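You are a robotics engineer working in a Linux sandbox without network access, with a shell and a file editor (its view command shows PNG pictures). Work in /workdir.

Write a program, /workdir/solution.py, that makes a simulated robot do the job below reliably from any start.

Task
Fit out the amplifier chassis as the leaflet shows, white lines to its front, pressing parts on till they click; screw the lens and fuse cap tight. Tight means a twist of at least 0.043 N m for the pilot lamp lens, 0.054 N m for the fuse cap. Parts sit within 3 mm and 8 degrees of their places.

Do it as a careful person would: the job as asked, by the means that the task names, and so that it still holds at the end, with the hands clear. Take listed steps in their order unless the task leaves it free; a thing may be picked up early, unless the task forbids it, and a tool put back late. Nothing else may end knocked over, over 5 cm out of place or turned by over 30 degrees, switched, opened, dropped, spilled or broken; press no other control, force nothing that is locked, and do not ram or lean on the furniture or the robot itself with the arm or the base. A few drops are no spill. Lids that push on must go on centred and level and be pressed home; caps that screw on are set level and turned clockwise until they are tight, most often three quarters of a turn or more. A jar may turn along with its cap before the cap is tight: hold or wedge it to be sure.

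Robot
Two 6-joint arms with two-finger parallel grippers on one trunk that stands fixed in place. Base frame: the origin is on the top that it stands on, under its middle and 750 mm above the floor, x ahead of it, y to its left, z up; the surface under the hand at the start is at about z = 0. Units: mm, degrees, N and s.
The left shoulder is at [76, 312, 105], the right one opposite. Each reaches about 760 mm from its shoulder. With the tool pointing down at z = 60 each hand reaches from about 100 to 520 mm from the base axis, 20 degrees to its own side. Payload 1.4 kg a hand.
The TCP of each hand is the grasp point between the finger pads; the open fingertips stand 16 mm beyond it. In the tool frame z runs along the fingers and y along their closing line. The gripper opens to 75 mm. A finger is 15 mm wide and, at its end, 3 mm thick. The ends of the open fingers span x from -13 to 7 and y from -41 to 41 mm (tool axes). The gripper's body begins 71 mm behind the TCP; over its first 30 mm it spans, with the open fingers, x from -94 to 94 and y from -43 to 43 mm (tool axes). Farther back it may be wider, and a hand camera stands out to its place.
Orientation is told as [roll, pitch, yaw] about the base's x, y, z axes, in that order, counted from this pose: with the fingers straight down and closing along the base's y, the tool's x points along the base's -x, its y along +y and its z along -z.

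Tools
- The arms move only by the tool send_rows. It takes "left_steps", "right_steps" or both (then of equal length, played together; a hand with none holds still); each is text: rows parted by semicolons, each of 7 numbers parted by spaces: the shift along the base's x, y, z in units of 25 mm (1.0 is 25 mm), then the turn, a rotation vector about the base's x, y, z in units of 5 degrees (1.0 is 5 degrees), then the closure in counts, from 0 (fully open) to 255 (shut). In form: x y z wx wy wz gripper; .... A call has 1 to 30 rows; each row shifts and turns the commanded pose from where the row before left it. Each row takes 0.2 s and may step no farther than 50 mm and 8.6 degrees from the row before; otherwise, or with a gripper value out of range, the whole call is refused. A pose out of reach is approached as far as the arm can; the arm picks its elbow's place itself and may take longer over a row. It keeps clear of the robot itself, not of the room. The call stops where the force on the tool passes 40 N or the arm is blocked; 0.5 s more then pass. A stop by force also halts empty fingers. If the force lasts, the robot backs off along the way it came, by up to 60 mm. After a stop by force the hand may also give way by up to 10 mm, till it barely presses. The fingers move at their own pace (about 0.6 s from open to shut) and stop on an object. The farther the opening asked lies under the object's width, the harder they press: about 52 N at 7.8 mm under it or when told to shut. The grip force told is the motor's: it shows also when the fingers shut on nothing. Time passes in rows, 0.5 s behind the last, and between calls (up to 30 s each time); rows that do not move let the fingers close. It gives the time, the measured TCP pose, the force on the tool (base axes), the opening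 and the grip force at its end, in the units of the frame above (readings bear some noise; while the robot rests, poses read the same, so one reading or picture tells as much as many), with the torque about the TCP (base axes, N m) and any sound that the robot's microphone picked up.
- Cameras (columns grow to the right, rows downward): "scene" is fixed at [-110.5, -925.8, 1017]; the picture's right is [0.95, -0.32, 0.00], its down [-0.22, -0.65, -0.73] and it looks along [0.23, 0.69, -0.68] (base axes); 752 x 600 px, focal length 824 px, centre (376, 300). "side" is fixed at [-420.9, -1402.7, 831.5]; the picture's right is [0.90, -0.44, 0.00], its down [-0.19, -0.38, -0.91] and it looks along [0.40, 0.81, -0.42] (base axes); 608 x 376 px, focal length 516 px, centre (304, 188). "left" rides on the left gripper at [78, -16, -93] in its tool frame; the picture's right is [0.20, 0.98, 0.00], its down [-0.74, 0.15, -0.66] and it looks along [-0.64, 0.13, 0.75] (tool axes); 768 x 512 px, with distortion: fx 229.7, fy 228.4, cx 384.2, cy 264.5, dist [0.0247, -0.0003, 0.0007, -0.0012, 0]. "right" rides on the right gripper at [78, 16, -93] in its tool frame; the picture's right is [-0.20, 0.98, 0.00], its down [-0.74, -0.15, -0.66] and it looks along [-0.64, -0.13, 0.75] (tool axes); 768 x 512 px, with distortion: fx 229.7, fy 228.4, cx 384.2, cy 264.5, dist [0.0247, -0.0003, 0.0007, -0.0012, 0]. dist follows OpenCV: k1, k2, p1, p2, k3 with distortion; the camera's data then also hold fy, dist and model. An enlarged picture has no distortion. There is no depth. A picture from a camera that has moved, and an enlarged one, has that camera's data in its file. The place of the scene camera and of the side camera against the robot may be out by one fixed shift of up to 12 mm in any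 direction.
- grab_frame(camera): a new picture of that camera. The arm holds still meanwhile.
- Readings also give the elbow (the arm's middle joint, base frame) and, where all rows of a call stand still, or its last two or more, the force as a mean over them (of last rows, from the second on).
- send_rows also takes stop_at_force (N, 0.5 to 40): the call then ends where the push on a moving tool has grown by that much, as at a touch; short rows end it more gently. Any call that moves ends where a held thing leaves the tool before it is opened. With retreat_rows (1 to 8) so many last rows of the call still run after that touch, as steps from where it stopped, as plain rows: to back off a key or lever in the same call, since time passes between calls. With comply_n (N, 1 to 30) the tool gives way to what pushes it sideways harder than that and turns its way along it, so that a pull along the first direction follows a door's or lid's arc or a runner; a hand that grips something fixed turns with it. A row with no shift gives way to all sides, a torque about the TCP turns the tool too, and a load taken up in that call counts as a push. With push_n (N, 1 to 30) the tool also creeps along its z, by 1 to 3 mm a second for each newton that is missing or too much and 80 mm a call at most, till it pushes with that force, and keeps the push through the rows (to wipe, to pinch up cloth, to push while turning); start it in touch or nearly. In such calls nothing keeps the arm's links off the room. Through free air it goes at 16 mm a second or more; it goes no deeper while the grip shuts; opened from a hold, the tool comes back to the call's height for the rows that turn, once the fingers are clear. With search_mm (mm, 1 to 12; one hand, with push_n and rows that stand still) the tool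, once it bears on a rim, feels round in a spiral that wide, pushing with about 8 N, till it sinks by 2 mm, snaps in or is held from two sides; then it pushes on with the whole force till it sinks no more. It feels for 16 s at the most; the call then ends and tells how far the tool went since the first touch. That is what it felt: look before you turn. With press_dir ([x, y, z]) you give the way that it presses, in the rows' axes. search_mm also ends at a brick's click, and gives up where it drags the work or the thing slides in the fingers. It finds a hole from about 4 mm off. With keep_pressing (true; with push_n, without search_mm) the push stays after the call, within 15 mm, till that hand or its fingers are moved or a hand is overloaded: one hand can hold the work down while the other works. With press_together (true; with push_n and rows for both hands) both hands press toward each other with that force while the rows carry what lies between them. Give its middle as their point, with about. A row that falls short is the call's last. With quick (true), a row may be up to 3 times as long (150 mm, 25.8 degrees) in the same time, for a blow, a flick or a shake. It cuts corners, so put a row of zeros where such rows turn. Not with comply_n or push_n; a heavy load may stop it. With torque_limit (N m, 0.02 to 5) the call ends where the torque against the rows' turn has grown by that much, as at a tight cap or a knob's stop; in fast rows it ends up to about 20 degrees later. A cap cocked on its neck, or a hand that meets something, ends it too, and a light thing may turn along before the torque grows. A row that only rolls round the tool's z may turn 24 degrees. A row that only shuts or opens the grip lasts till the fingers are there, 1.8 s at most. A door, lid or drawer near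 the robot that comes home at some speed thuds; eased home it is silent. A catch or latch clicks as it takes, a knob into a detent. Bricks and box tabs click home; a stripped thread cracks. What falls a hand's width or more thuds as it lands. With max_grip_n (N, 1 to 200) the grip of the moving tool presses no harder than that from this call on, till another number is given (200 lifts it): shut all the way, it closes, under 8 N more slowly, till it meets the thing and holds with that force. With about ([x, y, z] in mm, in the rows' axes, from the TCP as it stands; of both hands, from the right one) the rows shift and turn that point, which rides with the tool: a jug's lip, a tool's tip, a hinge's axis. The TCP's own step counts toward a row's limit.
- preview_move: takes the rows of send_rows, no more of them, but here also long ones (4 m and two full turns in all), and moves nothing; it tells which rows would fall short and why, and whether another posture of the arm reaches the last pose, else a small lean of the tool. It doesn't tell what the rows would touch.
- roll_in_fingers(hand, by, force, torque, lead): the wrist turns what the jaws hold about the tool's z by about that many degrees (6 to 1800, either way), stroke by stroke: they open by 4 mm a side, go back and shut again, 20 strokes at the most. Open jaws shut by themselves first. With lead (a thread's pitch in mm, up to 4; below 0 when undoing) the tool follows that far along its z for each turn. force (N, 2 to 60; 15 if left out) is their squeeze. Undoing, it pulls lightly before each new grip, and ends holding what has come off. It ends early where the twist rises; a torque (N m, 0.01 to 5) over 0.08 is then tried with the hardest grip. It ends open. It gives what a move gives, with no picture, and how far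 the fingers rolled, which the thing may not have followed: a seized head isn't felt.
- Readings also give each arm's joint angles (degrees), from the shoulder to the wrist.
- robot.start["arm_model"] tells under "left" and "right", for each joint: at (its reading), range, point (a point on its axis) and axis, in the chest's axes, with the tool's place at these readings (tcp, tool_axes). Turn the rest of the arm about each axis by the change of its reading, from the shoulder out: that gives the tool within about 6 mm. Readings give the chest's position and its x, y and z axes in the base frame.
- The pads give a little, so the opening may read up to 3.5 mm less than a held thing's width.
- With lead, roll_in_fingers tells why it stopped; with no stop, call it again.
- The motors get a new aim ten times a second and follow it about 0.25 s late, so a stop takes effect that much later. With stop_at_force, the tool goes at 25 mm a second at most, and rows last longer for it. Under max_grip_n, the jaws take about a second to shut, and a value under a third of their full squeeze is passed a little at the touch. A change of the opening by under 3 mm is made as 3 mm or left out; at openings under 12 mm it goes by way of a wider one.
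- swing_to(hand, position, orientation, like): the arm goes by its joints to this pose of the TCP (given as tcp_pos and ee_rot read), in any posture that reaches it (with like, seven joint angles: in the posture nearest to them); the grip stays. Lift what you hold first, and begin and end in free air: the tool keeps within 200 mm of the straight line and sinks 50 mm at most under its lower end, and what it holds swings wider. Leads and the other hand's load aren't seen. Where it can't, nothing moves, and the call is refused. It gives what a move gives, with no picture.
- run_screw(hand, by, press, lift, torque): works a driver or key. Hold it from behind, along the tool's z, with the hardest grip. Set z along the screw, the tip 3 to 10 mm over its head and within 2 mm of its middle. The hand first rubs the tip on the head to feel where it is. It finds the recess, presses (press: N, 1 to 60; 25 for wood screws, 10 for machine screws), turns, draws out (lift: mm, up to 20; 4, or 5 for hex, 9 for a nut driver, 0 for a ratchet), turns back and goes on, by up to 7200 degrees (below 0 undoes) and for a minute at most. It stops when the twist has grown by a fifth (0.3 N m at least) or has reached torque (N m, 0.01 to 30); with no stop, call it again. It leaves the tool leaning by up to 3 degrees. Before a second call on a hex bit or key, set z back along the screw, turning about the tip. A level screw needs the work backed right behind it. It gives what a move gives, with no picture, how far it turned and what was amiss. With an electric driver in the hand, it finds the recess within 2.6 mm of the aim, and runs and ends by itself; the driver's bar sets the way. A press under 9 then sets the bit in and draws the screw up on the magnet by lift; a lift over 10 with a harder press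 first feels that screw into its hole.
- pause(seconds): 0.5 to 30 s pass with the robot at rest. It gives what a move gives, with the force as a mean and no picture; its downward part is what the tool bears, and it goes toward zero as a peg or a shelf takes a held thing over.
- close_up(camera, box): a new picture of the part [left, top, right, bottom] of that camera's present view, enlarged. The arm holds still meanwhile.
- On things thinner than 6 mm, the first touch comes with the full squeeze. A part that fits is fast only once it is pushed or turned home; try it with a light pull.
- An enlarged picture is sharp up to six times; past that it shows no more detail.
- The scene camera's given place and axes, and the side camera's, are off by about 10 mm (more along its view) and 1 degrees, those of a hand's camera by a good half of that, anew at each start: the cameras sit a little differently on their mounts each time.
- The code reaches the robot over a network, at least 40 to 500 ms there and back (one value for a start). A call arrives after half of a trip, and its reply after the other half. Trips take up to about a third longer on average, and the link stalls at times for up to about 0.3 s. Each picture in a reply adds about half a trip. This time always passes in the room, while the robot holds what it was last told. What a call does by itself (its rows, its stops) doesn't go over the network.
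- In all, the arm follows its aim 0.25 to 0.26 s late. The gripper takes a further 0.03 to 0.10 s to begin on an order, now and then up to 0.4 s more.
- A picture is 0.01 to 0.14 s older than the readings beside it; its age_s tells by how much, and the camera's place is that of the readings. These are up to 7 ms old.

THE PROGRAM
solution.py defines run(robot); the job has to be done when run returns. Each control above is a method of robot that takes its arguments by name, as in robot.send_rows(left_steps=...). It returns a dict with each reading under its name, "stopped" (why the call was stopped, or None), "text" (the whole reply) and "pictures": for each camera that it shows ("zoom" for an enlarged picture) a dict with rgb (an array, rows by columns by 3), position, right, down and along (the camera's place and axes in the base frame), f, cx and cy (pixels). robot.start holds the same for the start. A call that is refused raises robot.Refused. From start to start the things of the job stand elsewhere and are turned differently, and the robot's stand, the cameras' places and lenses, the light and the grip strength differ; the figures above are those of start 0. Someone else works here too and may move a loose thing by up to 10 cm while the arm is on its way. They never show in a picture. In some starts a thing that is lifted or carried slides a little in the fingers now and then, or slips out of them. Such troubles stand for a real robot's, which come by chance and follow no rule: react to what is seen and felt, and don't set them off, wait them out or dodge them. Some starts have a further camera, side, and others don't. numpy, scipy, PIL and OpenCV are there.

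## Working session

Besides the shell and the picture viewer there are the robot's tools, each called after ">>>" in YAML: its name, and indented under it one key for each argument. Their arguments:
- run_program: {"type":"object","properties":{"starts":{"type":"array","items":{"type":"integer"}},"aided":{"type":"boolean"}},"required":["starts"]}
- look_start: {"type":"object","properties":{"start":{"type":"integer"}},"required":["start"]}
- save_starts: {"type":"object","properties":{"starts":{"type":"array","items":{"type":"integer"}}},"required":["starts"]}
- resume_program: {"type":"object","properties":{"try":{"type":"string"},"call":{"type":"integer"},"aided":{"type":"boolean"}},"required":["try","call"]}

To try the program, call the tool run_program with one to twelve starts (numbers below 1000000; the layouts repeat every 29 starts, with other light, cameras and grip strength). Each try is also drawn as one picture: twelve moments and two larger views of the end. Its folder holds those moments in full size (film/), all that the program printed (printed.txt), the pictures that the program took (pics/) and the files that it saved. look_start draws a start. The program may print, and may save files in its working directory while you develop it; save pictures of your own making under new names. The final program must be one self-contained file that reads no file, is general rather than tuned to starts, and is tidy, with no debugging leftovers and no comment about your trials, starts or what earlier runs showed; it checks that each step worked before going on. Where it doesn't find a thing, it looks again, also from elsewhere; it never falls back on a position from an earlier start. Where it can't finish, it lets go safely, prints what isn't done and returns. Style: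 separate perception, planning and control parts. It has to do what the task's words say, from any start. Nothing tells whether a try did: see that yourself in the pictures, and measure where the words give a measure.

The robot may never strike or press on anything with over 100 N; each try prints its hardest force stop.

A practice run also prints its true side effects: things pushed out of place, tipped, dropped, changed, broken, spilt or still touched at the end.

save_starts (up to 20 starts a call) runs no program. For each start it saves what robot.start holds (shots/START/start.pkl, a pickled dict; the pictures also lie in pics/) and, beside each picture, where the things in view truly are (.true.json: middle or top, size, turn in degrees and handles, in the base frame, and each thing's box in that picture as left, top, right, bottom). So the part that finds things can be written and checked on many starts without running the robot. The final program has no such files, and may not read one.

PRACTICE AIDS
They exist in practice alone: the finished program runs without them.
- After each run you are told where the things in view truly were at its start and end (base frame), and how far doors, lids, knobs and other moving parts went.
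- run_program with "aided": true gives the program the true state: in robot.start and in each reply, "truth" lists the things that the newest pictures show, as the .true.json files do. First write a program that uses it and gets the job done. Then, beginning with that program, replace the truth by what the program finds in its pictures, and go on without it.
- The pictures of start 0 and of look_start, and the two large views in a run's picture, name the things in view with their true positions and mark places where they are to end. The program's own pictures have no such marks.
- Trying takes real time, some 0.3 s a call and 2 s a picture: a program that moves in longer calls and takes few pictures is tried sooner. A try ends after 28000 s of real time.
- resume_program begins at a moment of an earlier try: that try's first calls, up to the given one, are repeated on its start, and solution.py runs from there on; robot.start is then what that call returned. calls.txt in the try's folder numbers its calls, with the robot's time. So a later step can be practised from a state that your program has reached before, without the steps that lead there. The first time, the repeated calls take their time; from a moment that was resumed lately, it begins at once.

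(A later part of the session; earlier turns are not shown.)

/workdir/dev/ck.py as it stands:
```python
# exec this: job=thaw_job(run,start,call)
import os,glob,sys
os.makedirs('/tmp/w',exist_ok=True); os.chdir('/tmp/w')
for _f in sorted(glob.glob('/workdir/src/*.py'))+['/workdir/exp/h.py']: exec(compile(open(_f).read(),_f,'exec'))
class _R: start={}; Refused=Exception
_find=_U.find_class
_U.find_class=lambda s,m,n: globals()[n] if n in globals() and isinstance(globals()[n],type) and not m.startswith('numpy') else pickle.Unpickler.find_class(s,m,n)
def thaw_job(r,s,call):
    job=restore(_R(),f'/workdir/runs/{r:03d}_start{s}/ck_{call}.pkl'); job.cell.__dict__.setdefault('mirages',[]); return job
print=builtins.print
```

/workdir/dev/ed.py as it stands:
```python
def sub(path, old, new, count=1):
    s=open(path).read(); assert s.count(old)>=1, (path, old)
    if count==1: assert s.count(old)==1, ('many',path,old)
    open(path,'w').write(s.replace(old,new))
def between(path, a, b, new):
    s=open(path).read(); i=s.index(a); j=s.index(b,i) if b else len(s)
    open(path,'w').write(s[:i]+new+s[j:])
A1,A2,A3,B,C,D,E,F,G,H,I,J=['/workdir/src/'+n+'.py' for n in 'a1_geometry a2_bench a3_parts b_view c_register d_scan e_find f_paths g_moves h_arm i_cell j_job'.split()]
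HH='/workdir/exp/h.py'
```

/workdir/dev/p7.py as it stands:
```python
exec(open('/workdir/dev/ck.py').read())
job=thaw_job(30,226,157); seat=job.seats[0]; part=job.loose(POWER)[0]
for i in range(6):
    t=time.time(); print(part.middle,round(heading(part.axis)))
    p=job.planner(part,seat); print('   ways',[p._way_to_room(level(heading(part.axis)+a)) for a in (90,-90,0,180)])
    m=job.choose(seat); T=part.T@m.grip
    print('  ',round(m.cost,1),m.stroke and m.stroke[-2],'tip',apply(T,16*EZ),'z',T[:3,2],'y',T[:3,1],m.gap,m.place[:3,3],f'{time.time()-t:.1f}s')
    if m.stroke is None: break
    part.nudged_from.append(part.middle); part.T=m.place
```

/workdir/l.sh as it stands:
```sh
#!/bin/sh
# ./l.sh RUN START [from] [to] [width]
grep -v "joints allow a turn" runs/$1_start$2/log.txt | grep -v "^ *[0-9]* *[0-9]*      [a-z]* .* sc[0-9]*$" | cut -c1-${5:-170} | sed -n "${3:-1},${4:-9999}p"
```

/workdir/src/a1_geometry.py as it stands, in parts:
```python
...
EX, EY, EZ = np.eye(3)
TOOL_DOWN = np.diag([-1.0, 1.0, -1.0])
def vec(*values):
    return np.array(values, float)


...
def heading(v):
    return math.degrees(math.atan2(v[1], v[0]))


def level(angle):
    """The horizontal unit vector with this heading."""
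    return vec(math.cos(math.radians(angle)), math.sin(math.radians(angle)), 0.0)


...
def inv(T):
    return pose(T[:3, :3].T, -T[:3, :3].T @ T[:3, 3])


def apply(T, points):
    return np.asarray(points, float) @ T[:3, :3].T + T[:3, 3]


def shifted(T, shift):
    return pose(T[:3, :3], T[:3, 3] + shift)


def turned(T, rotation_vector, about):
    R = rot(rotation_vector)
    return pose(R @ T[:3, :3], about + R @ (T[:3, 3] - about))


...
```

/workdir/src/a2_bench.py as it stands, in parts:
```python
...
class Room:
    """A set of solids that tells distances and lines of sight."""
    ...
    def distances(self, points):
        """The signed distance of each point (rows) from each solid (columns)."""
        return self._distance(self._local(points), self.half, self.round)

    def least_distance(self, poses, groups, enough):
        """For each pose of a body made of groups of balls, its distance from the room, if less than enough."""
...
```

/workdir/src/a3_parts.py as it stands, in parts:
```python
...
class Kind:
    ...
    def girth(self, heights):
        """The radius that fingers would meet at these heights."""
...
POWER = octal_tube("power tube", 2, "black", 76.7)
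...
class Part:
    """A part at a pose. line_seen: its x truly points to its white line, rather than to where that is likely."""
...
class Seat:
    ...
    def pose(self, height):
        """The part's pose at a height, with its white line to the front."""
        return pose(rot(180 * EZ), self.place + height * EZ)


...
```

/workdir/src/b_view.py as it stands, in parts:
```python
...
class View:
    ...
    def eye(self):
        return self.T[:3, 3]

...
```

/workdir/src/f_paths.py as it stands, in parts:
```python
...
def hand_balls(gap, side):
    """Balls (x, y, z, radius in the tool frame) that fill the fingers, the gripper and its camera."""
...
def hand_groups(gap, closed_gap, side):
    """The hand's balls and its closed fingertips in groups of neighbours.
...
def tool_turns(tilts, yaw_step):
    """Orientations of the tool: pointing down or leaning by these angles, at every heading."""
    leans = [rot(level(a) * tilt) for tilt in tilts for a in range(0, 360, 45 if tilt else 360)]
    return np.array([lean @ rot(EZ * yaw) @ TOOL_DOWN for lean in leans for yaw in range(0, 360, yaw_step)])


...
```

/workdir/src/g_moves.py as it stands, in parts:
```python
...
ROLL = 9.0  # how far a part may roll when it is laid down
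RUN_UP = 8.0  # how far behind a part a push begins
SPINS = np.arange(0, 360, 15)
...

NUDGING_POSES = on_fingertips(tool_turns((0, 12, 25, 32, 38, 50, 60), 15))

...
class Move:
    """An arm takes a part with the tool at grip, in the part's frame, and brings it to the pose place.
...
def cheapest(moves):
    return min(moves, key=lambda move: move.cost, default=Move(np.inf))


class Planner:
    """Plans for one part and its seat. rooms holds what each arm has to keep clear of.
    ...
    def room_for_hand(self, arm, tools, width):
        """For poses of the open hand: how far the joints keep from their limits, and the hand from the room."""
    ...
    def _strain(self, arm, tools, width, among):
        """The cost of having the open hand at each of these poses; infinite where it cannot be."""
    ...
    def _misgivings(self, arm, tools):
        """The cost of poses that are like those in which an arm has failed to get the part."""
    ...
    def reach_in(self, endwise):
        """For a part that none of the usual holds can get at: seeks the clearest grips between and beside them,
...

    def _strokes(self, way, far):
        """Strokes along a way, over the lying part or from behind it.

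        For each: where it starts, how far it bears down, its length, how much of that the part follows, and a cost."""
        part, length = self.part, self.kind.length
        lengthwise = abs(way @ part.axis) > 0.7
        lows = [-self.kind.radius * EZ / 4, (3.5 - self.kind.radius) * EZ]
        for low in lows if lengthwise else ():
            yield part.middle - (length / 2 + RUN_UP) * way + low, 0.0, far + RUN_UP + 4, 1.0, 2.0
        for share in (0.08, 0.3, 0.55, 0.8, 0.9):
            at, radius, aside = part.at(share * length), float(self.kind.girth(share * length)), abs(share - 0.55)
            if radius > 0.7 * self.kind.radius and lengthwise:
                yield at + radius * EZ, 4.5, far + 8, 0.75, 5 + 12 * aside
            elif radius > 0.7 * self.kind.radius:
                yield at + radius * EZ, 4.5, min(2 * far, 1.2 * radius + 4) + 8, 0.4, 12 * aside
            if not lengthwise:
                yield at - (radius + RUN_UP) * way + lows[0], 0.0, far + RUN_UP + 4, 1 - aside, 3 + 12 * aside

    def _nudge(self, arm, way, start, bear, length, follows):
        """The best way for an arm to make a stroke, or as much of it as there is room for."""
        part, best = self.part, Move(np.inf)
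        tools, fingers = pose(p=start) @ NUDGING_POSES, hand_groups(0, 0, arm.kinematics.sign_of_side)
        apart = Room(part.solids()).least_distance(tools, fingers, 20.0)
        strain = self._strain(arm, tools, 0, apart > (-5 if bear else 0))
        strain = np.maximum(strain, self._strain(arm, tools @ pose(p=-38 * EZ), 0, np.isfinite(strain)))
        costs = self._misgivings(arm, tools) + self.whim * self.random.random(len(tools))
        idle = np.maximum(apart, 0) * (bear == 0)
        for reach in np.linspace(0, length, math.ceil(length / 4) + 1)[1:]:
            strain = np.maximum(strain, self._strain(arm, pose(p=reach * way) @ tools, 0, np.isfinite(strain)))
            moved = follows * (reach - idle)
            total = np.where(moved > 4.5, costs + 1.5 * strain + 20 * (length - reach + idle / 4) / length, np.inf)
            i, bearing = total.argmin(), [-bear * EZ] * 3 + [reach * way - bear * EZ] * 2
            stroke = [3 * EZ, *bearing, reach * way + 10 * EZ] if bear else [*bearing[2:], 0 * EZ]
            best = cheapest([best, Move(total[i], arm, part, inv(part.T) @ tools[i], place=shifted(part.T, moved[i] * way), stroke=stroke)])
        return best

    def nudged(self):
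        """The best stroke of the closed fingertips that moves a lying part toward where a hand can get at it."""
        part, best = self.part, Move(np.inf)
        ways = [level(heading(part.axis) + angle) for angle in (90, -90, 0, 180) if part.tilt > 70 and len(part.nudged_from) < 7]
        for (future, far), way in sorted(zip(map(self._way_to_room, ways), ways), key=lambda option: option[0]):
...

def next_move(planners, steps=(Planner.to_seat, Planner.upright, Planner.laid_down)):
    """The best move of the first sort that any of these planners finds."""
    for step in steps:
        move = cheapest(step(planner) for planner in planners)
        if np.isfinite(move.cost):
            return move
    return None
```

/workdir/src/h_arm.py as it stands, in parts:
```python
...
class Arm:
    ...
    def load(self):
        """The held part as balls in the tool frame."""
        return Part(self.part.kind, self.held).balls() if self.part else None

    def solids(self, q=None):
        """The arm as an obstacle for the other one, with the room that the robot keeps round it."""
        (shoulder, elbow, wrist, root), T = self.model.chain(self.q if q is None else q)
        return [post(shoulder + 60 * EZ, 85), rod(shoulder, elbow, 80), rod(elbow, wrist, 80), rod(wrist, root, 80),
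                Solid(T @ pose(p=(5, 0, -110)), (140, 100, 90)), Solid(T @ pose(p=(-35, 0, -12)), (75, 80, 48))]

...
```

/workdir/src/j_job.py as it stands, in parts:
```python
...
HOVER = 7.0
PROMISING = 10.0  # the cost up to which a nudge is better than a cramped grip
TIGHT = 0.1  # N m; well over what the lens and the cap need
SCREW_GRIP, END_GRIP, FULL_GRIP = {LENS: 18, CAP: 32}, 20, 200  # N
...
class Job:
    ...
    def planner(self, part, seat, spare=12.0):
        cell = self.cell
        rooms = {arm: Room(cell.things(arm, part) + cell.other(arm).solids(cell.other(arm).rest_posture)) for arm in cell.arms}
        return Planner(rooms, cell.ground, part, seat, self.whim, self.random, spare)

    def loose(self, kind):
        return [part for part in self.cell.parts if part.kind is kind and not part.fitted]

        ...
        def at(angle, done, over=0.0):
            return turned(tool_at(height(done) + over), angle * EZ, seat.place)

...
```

```bash
cd /workdir; cat > dev/p9.py <<'E'
exec(open('/workdir/dev/ck.py').read())
job=thaw_job(30,226,157); seat=job.seats[0]; part=job.loose(POWER)[0]
p=job.planner(part,seat); arm=job.cell.arms[0]; way=level(heading(part.axis)); room=p.rooms[arm]
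print('foot',arm.foot, part.at(0))
for start,bear,length,follows,cost in list(p._strokes(way,25))[:2]:
    print('start',start)
    tools=pose(p=start)@NUDGING_POSES
    apart=Room(part.solids()).least_distance(tools,hand_groups(0,0,1),20.)
    for reach in (0,4,8,12,16,20):
        m,c=p.room_for_hand(arm,pose(p=reach*way)@tools,0)
        ok=np.minimum(m-5,c); best=np.argsort(-ok)[:3]
        print(' ',reach,(m>5).sum(),((m>5)&(c>0.7)).sum())
        for i in best:
            T=pose(p=reach*way)@tools[i]; B=hand_balls(0,1); D=room.distances(apply(T,B[:,:3]))-B[:,3:]
            b,s=np.unravel_index(D.argmin(),D.shape)
            print('     ',T[:3,2].round(2),T[:3,0].round(2),'m',round(m[i],1),'c',round(c[i],1),'apart',round(apart[i],1),'ball',B[b].round(),'solid',room.solids[s].T[:3,3].round())
E
timeout 300 python dev/p9.py
```

```text
foot [-186.   149.7   -2.3] [174.3 404.1  18.9]
start [176.1 396.3  13. ]
  0 431 0
      [ 0.5  0.5 -0.6] [-0.4  0.8  0.4] m 13.3 c -1.4 apart -5.2 ball [ 4.  3. -3.  3.] solid [166. 435.  38.]
      [ 0.5  0.5 -0.6] [-0.6  0.8  0.2] m 28.4 c -1.4 apart -6.0 ball [  3.   4. -11.   4.] solid [166. 435.  38.]
      [ 0.4 -0.  -0.9] [-0.2  1.  -0.1] m 13.1 c -2.7 apart 7.0 ball [  3.   4. -11.   4.] solid [166. 435.  38.]
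  4 430 0
      [ 0.5  0.5 -0.6] [-0.  -0.8 -0.7] m 46.4 c -4.1 apart -2.2 ball [-10.   3.  -3.   3.] solid [166. 435.  38.]
      [ 0.5  0.5 -0.6] [-0.4  0.8  0.4] m 12.8 c -4.2 apart -5.2 ball [  3.   4. -11.   4.] solid [166. 435.  38.]
      [ 0.  0. -1.] [ 0.9 -0.5  0. ] m 6.7 c -4.3 apart -2.8 ball [  3.  -4. -11.   4.] solid [166. 435.  38.]
  8 429 0
      [ 0.  0. -1.] [ 0.9 -0.5  0. ] m 7.1 c -4.3 apart -2.8 ball [  3.   4. -11.   4.] solid [166. 435.  38.]
      [ 0.6 -0.  -0.8] [-0.4  0.9 -0.3] m 27.2 c -4.5 apart 4.8 ball [  3.   4. -11.   4.] solid [166. 435.  38.]
      [ 0.5 -0.  -0.8] [-0.2  1.  -0.1] m 11.8 c -4.6 apart 6.6 ball [  3.  -4. -11.   4.] solid [166. 435.  38.]
  12 426 0
      [ 0.  0. -1.] [ 0.9 -0.5  0. ] m 7.6 c -4.3 apart -2.8 ball [  3.   4. -11.   4.] solid [166. 435.  38.]
      [ 0.6  0.6 -0.5] [-0.7  0.7  0. ] m 33.9 c -4.4 apart 0.4 ball [  3.   4. -11.   4.] solid [166. 435.  38.]
      [ 0.6 -0.  -0.8] [-0.2  1.  -0.2] m 11.4 c -4.6 apart 6.3 ball [  3.   4. -11.   4.] solid [166. 435.  38.]
  16 425 0
      [ 0.  0. -1.] [ 0.9 -0.5  0. ] m 8.1 c -4.3 apart -2.8 ball [  3.   4. -11.   4.] solid [166. 435.  38.]
      [ 0.5 -0.  -0.8] [-0. -1.  0.] m 59.2 c -4.6 apart -7.5 ball [  3.  -4. -11.   4.] solid [166. 435.  38.]
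      [ 0.6 -0.  -0.8] [-0.2  1.  -0.2] m 10.8 c -4.8 apart 6.3 ball [ -8.  -4. -11.   4.] solid [166. 435.  38.]
  20 424 0
      [ 0.   0.2 -1. ] [ 0.9 -0.5 -0.1] m 6.4 c -4.2 apart -4.1 ball [  3.   4. -11.   4.] solid [166. 435.  38.]
      [ 0.  0. -1.] [ 0.9 -0.5  0. ] m 8.6 c -4.3 apart -2.8 ball [  3.   4. -11.   4.] solid [166. 435.  38.]
      [ 0.  0. -1.] [ 0.7 -0.7  0. ] m 21.6 c -4.3 apart -4.5 ball [  3.   4. -11.   4.] solid [166. 435.  38.]
start [176.1 396.3   4.5]
  0 439 0
      [ 0.5  0.5 -0.6] [-0.6  0.8  0.2] m 28.4 c -1.1 apart -4.1 ball [-83.  33. -77.  12.] solid [268. 308.  35.]
      [ 0.4  0.4 -0.8] [-0.3  0.9  0.3] m 15.2 c -1.6 apart -4.4 ball [  3.   4. -11.   4.] solid [166. 435.  38.]
      [ 0.4 -0.  -0.9] [-0.2  1.  -0.1] m 13.1 c -3.4 apart 6.2 ball [  2.   5. -20.   5.] solid [166. 435.  38.]
  4 437 0
      [ 0.5  0.5 -0.6] [-0.6  0.8  0.2] m 27.9 c -1.2 apart -4.1 ball [  2.   5. -20.   5.] solid [166. 435.  38.]
      [ 0.4  0.4 -0.8] [-0.3  0.9  0.3] m 14.6 c -4.6 apart -4.4 ball [  2.   5. -20.   5.] solid [166. 435.  38.]
      [ 0.5  0.5 -0.6] [ 0.7 -0.7  0. ] m 23.2 c -4.6 apart -1.4 ball [-20.  -6. -30.   6.] solid [166. 435.  38.]
  8 437 0
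      [ 0.8 -0.  -0.6] [-0.2  1.  -0.2] m 13.8 c -4.9 apart 4.3 ball [  2.   5. -20.   5.] solid [166. 435.  38.]
      [ 0.4  0.4 -0.8] [-0.3  0.9  0.3] m 14.1 c -4.9 apart -4.4 ball [  2.   5. -20.   5.] solid [166. 435.  38.]
      [ 0.5  0.5 -0.6] [-0.6  0.8  0.2] m 27.4 c -5.1 apart -4.1 ball [  2.   5. -20.   5.] solid [166. 435.  38.]
  12 433 0
      [ 0.5  0.5 -0.6] [ 0.7 -0.7  0. ] m 24.1 c -5.2 apart -1.4 ball [-10.  -6. -30.   6.] solid [166. 435.  38.]
      [ 0.5 -0.  -0.8] [-0.2  1.  -0.1] m 11.2 c -5.2 apart 5.6 ball [  2.   5. -20.   5.] solid [166. 435.  38.]
      [ 0.4  0.4 -0.8] [-0.3  0.9  0.3] m 13.5 c -5.5 apart -4.4 ball [ -6.   5. -20.   5.] solid [166. 435.  38.]
  16 434 0
      [ 0.5  0.5 -0.6] [-0.  -0.8 -0.7] m 46.6 c -5.8 apart -2.9 ball [ -6.   5. -20.   5.] solid [166. 435.  38.]
      [ 0.5  0.5 -0.6] [-0.6  0.8  0.2] m 26.3 c -5.8 apart -4.1 ball [  2.   5. -20.   5.] solid [166. 435.  38.]
      [ 0.5 -0.  -0.8] [-0.2  1.  -0.1] m 10.6 c -5.8 apart 5.6 ball [ -6.  -5. -20.   5.] solid [166. 435.  38.]
  20 431 0
      [ 0.   0.2 -1. ] [ 0.9 -0.5 -0.1] m 6.4 c -5.3 apart -4.2 ball [  2.   5. -20.   5.] solid [166. 435.  38.]
      [ 0.5  0.5 -0.6] [-0.6  0.8  0.2] m 25.8 c -5.8 apart -4.1 ball [  2.   5. -20.   5.] solid [166. 435.  38.]
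      [ 0.5 -0.  -0.8] [-0.2  1.  -0.1] m 10.1 c -5.8 apart 5.6 ball [ -6.  -5. -20.   5.] solid [166. 435.  38.]
```

```bash
cd /workdir; cat > dev/p10.py <<'E'
exec(open('/workdir/dev/ck.py').read())
job=thaw_job(30,226,157); seat=job.seats[0]; part=job.loose(POWER)[0]
p=job.planner(part,seat); arm=job.cell.arms[0]; room=p.rooms[arm]; rng=np.random.default_rng(0)
B=hand_balls(0,1); B=B[B[:,2]>-25]; PR=Room(part.solids())
def mk(g):
    R=Rotation.from_rotvec(np.column_stack([g[:,0],g[:,1],0*g[:,0]]),degrees=True).as_matrix()@Rotation.from_euler('z',g[:,2:3],degrees=True).as_matrix()@TOOL_DOWN
    T=np.tile(np.eye(4),(len(g),1,1)); T[:,:3,:3]=R; T[:,:3,3]=g[:,3:]-16*R[:,:,2]; return T
def pushed(T,way):
    P=B[:,:3]@T[:,:3,:3].transpose(0,2,1)+T[:,None,:3,3]
    out=np.zeros(len(T))
    for s in np.arange(0,30,1.5):
        d=(PR.distances((P-s*way).reshape(-1,3)).min(1).reshape(len(T),-1)-B[:,3]).min(1)
        out[d<0]=s+1.5-np.clip(d[d<0]+1.5,0,1.5)
    return out
for a in (0,180,90):
  way=level(heading(part.axis)+a)
  c0={0:part.at(0),180:part.at(77),90:part.at(70)+vec(18,0,0)}[a]
  g=rng.uniform([-65,-65,-180,c0[0]-20,c0[1]-20,3],[65,65,180,c0[0]+20,c0[1]+20,30],(6000,6))
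  for it in range(16):
    T=mk(g); m,c=p.room_for_hand(arm,T,0); ok=np.minimum(m-5,c-0.7)
    val=np.where(ok>-8,0.,-99); i=np.flatnonzero(ok>-8)
    val[i]=pushed(T[i],way)+6*np.minimum(ok[i],0)
    best=np.argsort(-val)[:60]
    gb,vb,Tb,mb,cb=g[best],val[best],T[best],m[best],c[best]
    g=np.concatenate([gb,gb[rng.integers(0,60,900)]+rng.normal(size=(900,6))*(8,8,12,3,3,3)*0.88**it])
  for k in (0,10,30): print(a,round(vb[k],1),'tip',gb[k,3:].round(),'z',Tb[k,:3,2].round(2),'x',Tb[k,:3,0].round(2),round(mb[k],1),round(cb[k],1))
E
timeout 500 python dev/p10.py
```

```text
0 17.5 tip [170. 430.  29.] z [ 0.  0. -1.] x [ 0.9 -0.5 -0. ] 6.4 -1.2
0 17.1 tip [173. 431.  29.] z [ 0.  0. -1.] x [ 0.8 -0.5  0. ] 11.8 -1.3
0 16.9 tip [169. 432.  29.] z [-0. -0. -1.] x [ 0.5 -0.8 -0. ] 11.9 -1.3
180 30.0 tip [148. 453.  15.] z [ 0.7  0.2 -0.7] x [ 0.1 -1.  -0.1] 60.7 2.7
180 30.0 tip [148. 451.  16.] z [ 0.7  0.2 -0.7] x [ 0.3 -0.9  0. ] 54.5 1.5
180 30.0 tip [149. 443.  13.] z [ 0.7  0.  -0.7] x [ 0.1 -1.   0.1] 51.1 3.6
90 30.0 tip [140. 475.  20.] z [ 0.6  0.1 -0.8] x [-0.4 -0.8 -0.4] 61.1 1.9
90 30.0 tip [141. 471.  19.] z [ 0.7  0.  -0.7] x [-0.2 -0.9 -0.2] 51.4 3.5
90 30.0 tip [138. 466.  19.] z [ 0.6  0.1 -0.8] x [-0.2 -0.9 -0.3] 61.1 3.5
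```

```bash
cd /workdir; cat > dev/p10.py <<'E'
exec(open('/workdir/dev/ck.py').read())
job=thaw_job(30,226,157); seat=job.seats[0]; part=job.loose(POWER)[0]
p=job.planner(part,seat); arm=job.cell.arms[0]; room=p.rooms[arm]; rng=np.random.default_rng(0)
B=hand_balls(0,1); B=B[B[:,2]>-25]; PR=Room(part.solids())
def mk(g):
    R=Rotation.from_rotvec(np.column_stack([g[:,0],g[:,1],0*g[:,0]]),degrees=True).as_matrix()@Rotation.from_euler('z',g[:,2:3],degrees=True).as_matrix()@TOOL_DOWN
    T=np.tile(np.eye(4),(len(g),1,1)); T[:,:3,:3]=R; T[:,:3,3]=g[:,3:6]-16*R[:,:,2]; return T
def apart(T,shift):
    P=B[:,:3]@T[:,:3,:3].transpose(0,2,1)+T[:,None,:3,3]+shift[:,None]
    return (PR.distances(P.reshape(-1,3)).min(1).reshape(len(T),-1)-B[:,3]).min(1)
for a in (0,180,90):
  way=level(heading(part.axis)+a)
  c0={0:part.at(0),180:part.at(77),90:part.at(70)+vec(18,0,0)}[a]
  g=rng.uniform([-65,-65,-180,c0[0]-20,c0[1]-20,3,3],[65,65,180,c0[0]+20,c0[1]+20,24,15],(12000,7))
  for it in range(22):
    g[:,5]=np.minimum(g[:,5],24); g[:,6]=np.clip(g[:,6],0,30)
    T=mk(g); sh=g[:,6:]*way; E=T.copy(); E[:,:3,3]+=sh
    m,c=p.room_for_hand(arm,T,0); ok=np.minimum(m-5,c-0.7)
    m2,c2=p.room_for_hand(arm,E,0); ok=np.minimum(ok,np.minimum(m2-5,c2-0.2))
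    a0=apart(T,0*sh); ok=np.minimum(ok,a0-1); a1=apart(T,sh)
    val=np.minimum(-a1,g[:,6])+4*np.minimum(ok,0)
    best=np.argsort(-val)[:60]
    gb,vb,Tb,mb,cb=g[best],val[best],T[best],m[best],np.minimum(c,c2)[best]
    g=np.concatenate([gb,gb[rng.integers(0,60,900)]+rng.normal(size=(900,7))*(8,8,12,3,3,3,3)*0.9**it])
  for k in (0,10,30): print(a,round(vb[k],1),'tip',gb[k,3:].round(),'z',Tb[k,:3,2].round(2),'x',Tb[k,:3,0].round(2),round(mb[k],1),round(cb[k],1))
E
timeout 500 python dev/p10.py
```

```text
0 6.7 tip [172. 396.  15.   9.] z [ 0.5  0.6 -0.7] x [-0.4  0.8  0.5] 14.3 0.3
0 6.6 tip [173. 395.  15.   9.] z [ 0.5  0.6 -0.6] x [-0.4  0.8  0.4] 14.9 0.2
0 6.6 tip [171. 396.  15.   8.] z [ 0.4  0.6 -0.7] x [-0.3  0.8  0.5] 10.5 0.4
180 14.0 tip [151. 490.  13.  20.] z [ 0.7  0.4 -0.6] x [ 0.3 -0.9 -0.3] 50.4 0.2
180 13.8 tip [150. 491.  14.  21.] z [ 0.7  0.5 -0.6] x [ 0.3 -0.9 -0.3] 49.4 0.3
180 13.6 tip [151. 492.  13.  21.] z [ 0.7  0.5 -0.5] x [ 0.3 -0.9 -0.4] 49.3 0.2
90 6.8 tip [179. 483.  21.  18.] z [ 0.1 -0.2 -1. ] x [ 0.9 -0.5  0.2] 6.6 0.2
90 6.6 tip [180. 483.  21.  18.] z [ 0.1 -0.2 -1. ] x [ 0.9 -0.4  0.2] 5.0 0.2
90 6.5 tip [180. 484.  21.  20.] z [ 0.1 -0.2 -1. ] x [ 0.9 -0.4  0.2] 5.7 0.2
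```

```bash
cd /workdir; cat > /tmp/e.py <<'E'
exec(open('/workdir/dev/ed.py').read())
between(G,"    def _strokes(self, way, far):","def next_move(",'''    def _strokes(self, way, far):
        """Strokes along a way, over the lying part or from behind it.

        For each: where it starts, how far it bears down, how far it is to go in touch with the part,
        how much of that the part follows, and a cost."""
        part, length = self.part, self.kind.length
        lengthwise, low = abs(way @ part.axis) > 0.7, -0.4 * self.kind.radius * EZ
        if lengthwise:
            yield part.middle - (length / 2 + RUN_UP) * way + low, 0.0, far + 2, 1.0, 2.0
        for share in (0.08, 0.3, 0.55, 0.8, 0.9):
            at, radius, aside = part.at(share * length), float(self.kind.girth(share * length)), abs(share - 0.55)
            if radius > 0.7 * self.kind.radius and lengthwise:
                yield at + radius * EZ, 4.5, far + 8, 0.75, 5 + 12 * aside
            elif radius > 0.7 * self.kind.radius:
                yield at + radius * EZ, 4.5, min(2 * far, 1.2 * radius + 4) + 8, 0.4, 12 * aside
            if not lengthwise:
                yield at - (radius + RUN_UP) * way + low, 0.0, far + 2, 1 - aside, 3 + 12 * aside

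    def _try_strokes(self, arm, tools, way, bear, wanted):
        """Strokes from these poses, each as long as pays: their costs, their lengths and how far they go in touch."""
        body, fingers, step = Room(self.part.solids()), hand_groups(0, 0, arm.kinematics.sign_of_side), 2.5
        touch = -body.least_distance(tools, fingers, 25.0)
        strain = self._strain(arm, tools, 0, touch < (5 if bear else -1))
        strain = np.maximum(strain, self._strain(arm, tools @ pose(p=-38 * EZ), 0, np.isfinite(strain)))
        best, touch = np.full((3, len(tools)), np.inf), touch * (bear == 0)
        for reach in np.arange(step, wanted + RUN_UP * (bear == 0) + step, step):
            ahead, short = pose(p=reach * way) @ tools, (touch < 0) & np.isfinite(strain)
            strain = np.maximum(strain, self._strain(arm, ahead, 0, np.isfinite(strain)))
            touch += step
            touch[short] = -body.least_distance(ahead[short], fingers, 25.0)
            costs = 1.5 * strain + 20 * np.abs(1 - touch / wanted)
            best = np.where(costs < best[0], [costs, np.full(len(tools), reach), touch], best)
        return best

    def _nudge(self, arm, way, start, bear, wanted, follows):
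        """The best way for an arm to make a stroke, or as much of it as there is room for."""
        tools = pose(p=start) @ NUDGING_POSES
        for spread in (1.0, 0.7, 0.5, 0.3, 0.0):
            costs, reaches, touches = self._try_strokes(arm, tools, way, bear, wanted)
            costs += self._misgivings(arm, tools) + self.whim * self.random.random(len(tools))
            best = np.argsort(costs)[:min(25, np.isfinite(costs).sum())]
            if not spread or not len(best) or costs[best[0]] < 4:
                break
            jolts = spread * self.random.normal(size=(250, 2, 3)) * [[7], [2.0 * (bear == 0)]]
            tools = np.array([*tools[best]] + [shifted(turned(T, turn, start), shift)
                                               for T, (turn, shift) in zip(tools[self.random.choice(best, 250)], jolts)])
        if not len(best) or follows * touches[best[0]] < 4:
            return Move(np.inf)
        i, down = best[0], -bear * EZ
        end = (reaches[i] + 2) * way
        stroke = [3 * EZ, down, down, down, end + down, end + down, end + 10 * EZ] if bear else [0 * EZ, end, end, end, 0 * EZ]
        return Move(costs[i], arm, self.part, inv(self.part.T) @ tools[i], place=shifted(self.part.T, follows * touches[i] * way), stroke=stroke)

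    def nudged(self):
        """The best stroke of the closed fingertips that moves a lying part toward where a hand can get at it."""
        part, best = self.part, Move(np.inf)
        ways = [level(heading(part.axis) + angle) for angle in (90, -90, 0, 180) if part.tilt > 70 and len(part.nudged_from) < 7]
        for (future, far), way in sorted(zip(map(self._way_to_room, ways), ways), key=lambda option: option[0]):
            for (*stroke, cost), arm in itertools.product(sorted(self._strokes(way, far), key=lambda s: s[-1]), self.rooms):
                if future + cost + 1 < best.cost:
                    move = self._nudge(arm, way, *stroke)
                    move.cost += future + cost
                    best = cheapest([best, move])
        return best


''')
sub(G,"RUN_UP = 8.0","RUN_UP = 14.0")
sub(G,"tool_turns((0, 12, 25, 32, 38, 50, 60), 15)","tool_turns((0, 12, 25, 38, 50, 60), 20)")
E
python /tmp/e.py; timeout 400 python dev/p7.py
```

```text
[165.7 441.4  17. ] 103
   ways [(np.float64(15.137057778672613), 10), (inf, 0), (np.float64(15.26336821619344), 25), (np.float64(21.60470463558696), 5)]
   33.6 [  3.2 -14.1   0. ] tip [158.3 491.5  20.3] z [ 0.3 -0.2 -0.9] y [-0.3 -0.9  0.1] 0.0 [175.6 398.2  18.9] 10.6s
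[167.1 435.6  17. ] 103
   ways [(np.float64(15.783652680803042), 10), (inf, 0), (np.float64(16.191733556101738), 35), (np.float64(23.33859136876935), 5)]Traceback (most recent call last):
  File "/workdir/dev/p7.py", line 6, in <module>
    m=job.choose(seat); T=part.T@m.grip
  File "/workdir/src/j_job.py", line 53, in choose
    raise (Setback if self.stumped < 6 else GiveUp)(f"no way is found to take a {seat.kind.name}")
Setback: no way is found to take a power tube
```

```bash
cd /workdir; cat > /tmp/e.py <<'E'
exec(open('/workdir/dev/ed.py').read())
between(G,"    def nudged(self):","def next_move(",'''    def _frees(self, move):
        """Whether a hand can at least just get at the part where a move leaves it."""
        planner = Planner(self.rooms, self.ground, Part(self.kind, move.place), self.seat, 0.0, self.random).reach_in(False)
        return any(np.isfinite(table).any() for table in planner.takes.values())

    def nudged(self):
        """The best stroke of the closed fingertips that moves a lying part toward where a hand can get at it."""
        part, moves = self.part, []
        ways = [level(heading(part.axis) + angle) for angle in (90, -90, 0, 180) if part.tilt > 70 and len(part.nudged_from) < 7]
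        for (future, far), way in sorted(zip(map(self._way_to_room, ways), ways), key=lambda option: option[0]):
            best = cheapest([Move(np.inf)] + [move for move in moves if move.cost <= PROMISING])
            for (*stroke, cost), arm in itertools.product(sorted(self._strokes(way, far), key=lambda s: s[-1]), self.rooms):
                if future + cost + 1 < best.cost:
                    move = self._nudge(arm, way, *stroke)
                    move.cost += future + cost
                    best = cheapest([best, move])
            moves += [best] * bool(np.isfinite(best.cost))
        if cheapest(moves).cost > PROMISING:
            moves = [move for move in moves if self._frees(move)] or moves
        return cheapest(moves)


''')
sub(G,"RUN_UP = 14.0","PROMISING = 10.0  # the cost up to which a nudge is better than a cramped grip\nRUN_UP = 14.0")
sub(J,"PROMISING = 10.0  # the cost up to which a nudge is better than a cramped grip\n","")
E
python /tmp/e.py; timeout 400 python dev/p7.py
```

```text
[165.7 441.4  17. ] 103
   ways [(np.float64(15.137057778672613), 10), (inf, 0), (np.float64(15.26336821619344), 25), (np.float64(21.60470463558696), 5)]
   33.6 [  3.2 -14.1   0. ] tip [158.3 491.5  20.3] z [ 0.3 -0.2 -0.9] y [-0.3 -0.9  0.1] 0.0 [175.6 398.2  18.9] 11.3s
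[167.1 435.6  17. ] 103
   ways [(np.float64(15.783652680803042), 10), (inf, 0), (np.float64(16.191733556101738), 35), (np.float64(23.33859136876935), 5)]Traceback (most recent call last):
  File "/workdir/dev/p7.py", line 6, in <module>
    m=job.choose(seat); T=part.T@m.grip
  File "/workdir/src/j_job.py", line 52, in choose
    raise (Setback if self.stumped < 6 else GiveUp)(f"no way is found to take a {seat.kind.name}")
Setback: no way is found to take a power tube
```

```bash
cd /workdir; cat > dev/p9.py <<'E'
exec(open('/workdir/dev/ck.py').read())
job=thaw_job(30,226,157); seat=job.seats[0]; part=job.loose(POWER)[0]
p=job.planner(part,seat); arm=job.cell.arms[0]; way=level(heading(part.axis)); room=p.rooms[arm]
start,bear,wanted,follows,cost=next(p._strokes(way,25))
old=Planner._try_strokes
def tr(self,arm,tools,*a):
    r=old(self,arm,tools,*a); i=np.argsort(r[0])[:3]
    print(np.isfinite(r[0]).sum(),[(r[:,k].round(1).tolist(),tools[k,:3,2].round(1).tolist(),tools[k,:3,0].round(1).tolist(),apply(tools[k],16*EZ).round().tolist()) for k in i[:2]])
    return r
Planner._try_strokes=tr
for k in range(3): print(p._nudge(arm,way,start,bear,wanted,follows).cost)
E
timeout 300 python dev/p9.py
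```

```text
2 [([33.3, 2.5, -9.7], [0.6, -0.0, -0.8], [-0.1, 1.0, -0.1], [181.0, 384.0, 13.0]), ([33.6, 2.5, -10.4], [0.4, -0.0, -0.9], [-0.2, 1.0, -0.1], [181.0, 384.0, 12.0])]
37 [([27.3, 10.0, -5.2], [0.5, 0.3, -0.8], [-0.2, 0.9, 0.2], [181.0, 383.0, 15.0]), ([27.9, 7.5, -5.6], [0.5, 0.3, -0.8], [-0.2, 1.0, 0.2], [181.0, 385.0, 14.0])]
122 [([25.9, 12.5, -2.7], [0.5, 0.4, -0.8], [-0.3, 0.9, 0.2], [182.0, 383.0, 14.0]), ([26.7, 10.0, -5.0], [0.5, 0.2, -0.8], [-0.4, 0.9, 0.0], [177.0, 382.0, 13.0])]
153 [([25.2, 12.5, -1.8], [0.5, 0.4, -0.8], [-0.3, 0.9, 0.3], [181.0, 384.0, 12.0]), ([25.4, 12.5, -3.9], [0.4, 0.3, -0.9], [-0.2, 1.0, 0.2], [176.0, 380.0, 12.0])]
165 [([24.9, 12.5, -2.8], [0.5, 0.4, -0.8], [-0.3, 0.9, 0.3], [179.0, 382.0, 12.0]), ([25.1, 12.5, -3.5], [0.5, 0.3, -0.8], [-0.3, 0.9, 0.2], [177.0, 381.0, 12.0])]
inf
2 [([33.3, 2.5, -9.7], [0.6, -0.0, -0.8], [-0.1, 1.0, -0.1], [181.0, 384.0, 13.0]), ([33.6, 2.5, -10.4], [0.4, -0.0, -0.9], [-0.2, 1.0, -0.1], [181.0, 384.0, 12.0])]
32 [([27.4, 5.0, -5.1], [0.6, 0.2, -0.8], [-0.4, 0.9, 0.0], [179.0, 387.0, 12.0]), ([28.2, 5.0, -7.7], [0.5, 0.2, -0.8], [-0.2, 1.0, 0.1], [180.0, 385.0, 16.0])]
101 [([26.3, 7.5, -5.2], [0.5, 0.3, -0.8], [-0.3, 0.9, 0.2], [180.0, 385.0, 11.0]), ([26.6, 7.5, -3.7], [0.5, 0.3, -0.8], [-0.3, 0.9, 0.1], [180.0, 386.0, 10.0])]
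143 [([25.6, 10.0, -2.8], [0.5, 0.3, -0.8], [-0.3, 0.9, 0.2], [181.0, 385.0, 13.0]), ([25.7, 7.5, -3.2], [0.5, 0.3, -0.8], [-0.3, 0.9, 0.2], [178.0, 387.0, 8.0])]
131 [([25.0, 10.0, -2.8], [0.5, 0.4, -0.8], [-0.3, 0.9, 0.2], [178.0, 385.0, 14.0]), ([25.1, 10.0, -2.7], [0.5, 0.3, -0.8], [-0.3, 0.9, 0.2], [178.0, 385.0, 14.0])]
inf
2 [([33.3, 2.5, -9.7], [0.6, -0.0, -0.8], [-0.1, 1.0, -0.1], [181.0, 384.0, 13.0]), ([33.6, 2.5, -10.4], [0.4, -0.0, -0.9], [-0.2, 1.0, -0.1], [181.0, 384.0, 12.0])]
33 [([26.3, 7.5, -4.2], [0.4, 0.3, -0.9], [-0.3, 1.0, 0.1], [178.0, 385.0, 11.0]), ([27.9, 7.5, -6.0], [0.6, 0.2, -0.8], [-0.3, 0.9, 0.0], [179.0, 384.0, 14.0])]
108 [([25.7, 10.0, -2.9], [0.5, 0.3, -0.8], [-0.3, 0.9, 0.2], [178.0, 384.0, 11.0]), ([26.2, 7.5, -4.5], [0.4, 0.3, -0.9], [-0.2, 1.0, 0.2], [177.0, 385.0, 6.0])]
144 [([25.3, 10.0, -2.9], [0.5, 0.3, -0.8], [-0.3, 0.9, 0.2], [177.0, 384.0, 13.0]), ([25.5, 7.5, -3.3], [0.5, 0.3, -0.8], [-0.3, 0.9, 0.2], [177.0, 386.0, 10.0])]
178 [([24.1, 12.5, -1.1], [0.4, 0.3, -0.8], [-0.3, 0.9, 0.2], [176.0, 383.0, 10.0]), ([24.3, 12.5, -1.3], [0.4, 0.3, -0.8], [-0.3, 0.9, 0.2], [177.0, 383.0, 12.0])]
inf
```

```bash
cd /workdir; python - <<'E'
import json,glob
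for L in range(29):
    for cam in ('left','scene'):
        t=json.load(open(f'/workdir/shots/{L}/pics/000_{cam}.true.json'))['things']
        f=[x for x in t if x['name']=='mains fuse']
        if f: break
    if not f: print(L,'?'); continue
    cy=f[0]['centre'][1]-247
    for x in t:
        c=x['centre']; b=(c[0]-259,c[1]-cy,c[2])
        if b[0]>115 and b[1]>200: print(L,cy,x['name'],b,x['yaw'],x['tilt'])
E
ls runs | grep -E "029|030"; ./l.sh 29 180 80 330 170 | grep -iE "move|choose|plan|PRINT" | head -20
```

```text
0 100.0 power tube (157.0, 248.0, 16.0) -5.0 93
0 100.0 power tube (158.0, 486.0, 16.0) -165.0 93
3 199.0 power tube (129.0, 479.0, 16.0) 38.0 93
4 ?
5 ?
6 200.0 power tube (154.0, 453.0, 15.0) 18.0 93
9 ?
10 100.0 power tube (121.0, 380.0, 16.0) 13.0 93
13 ?
19 ?
20 200.0 power tube (138.0, 482.0, 16.0) 0.0 93
22 199.0 power tube (120.0, 402.0, 15.0) 8.0 93
23 150.0 power tube (165.0, 441.0, 15.0) -155.0 93
25 100.0 power tube (155.0, 480.0, 16.0) 179.0 93
26 100.0 rectifier tube (129.0, 494.0, 15.0) 45.0 92
27 50.0 rectifier tube (142.0, 378.0, 15.0) 79.0 92
029_start174
029_start175
029_start179
029_start180
029_start183
029_start187
029_start189
029_start190
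029_start191
029_start196
029_start197
029_start200
030_start205
030_start206
030_start207
030_start210
030_start211
030_start213
030_start214
030_start215
030_start217
030_start221
030_start225
030_start226grep: runs/29_start180/log.txt: No such file or directory
```

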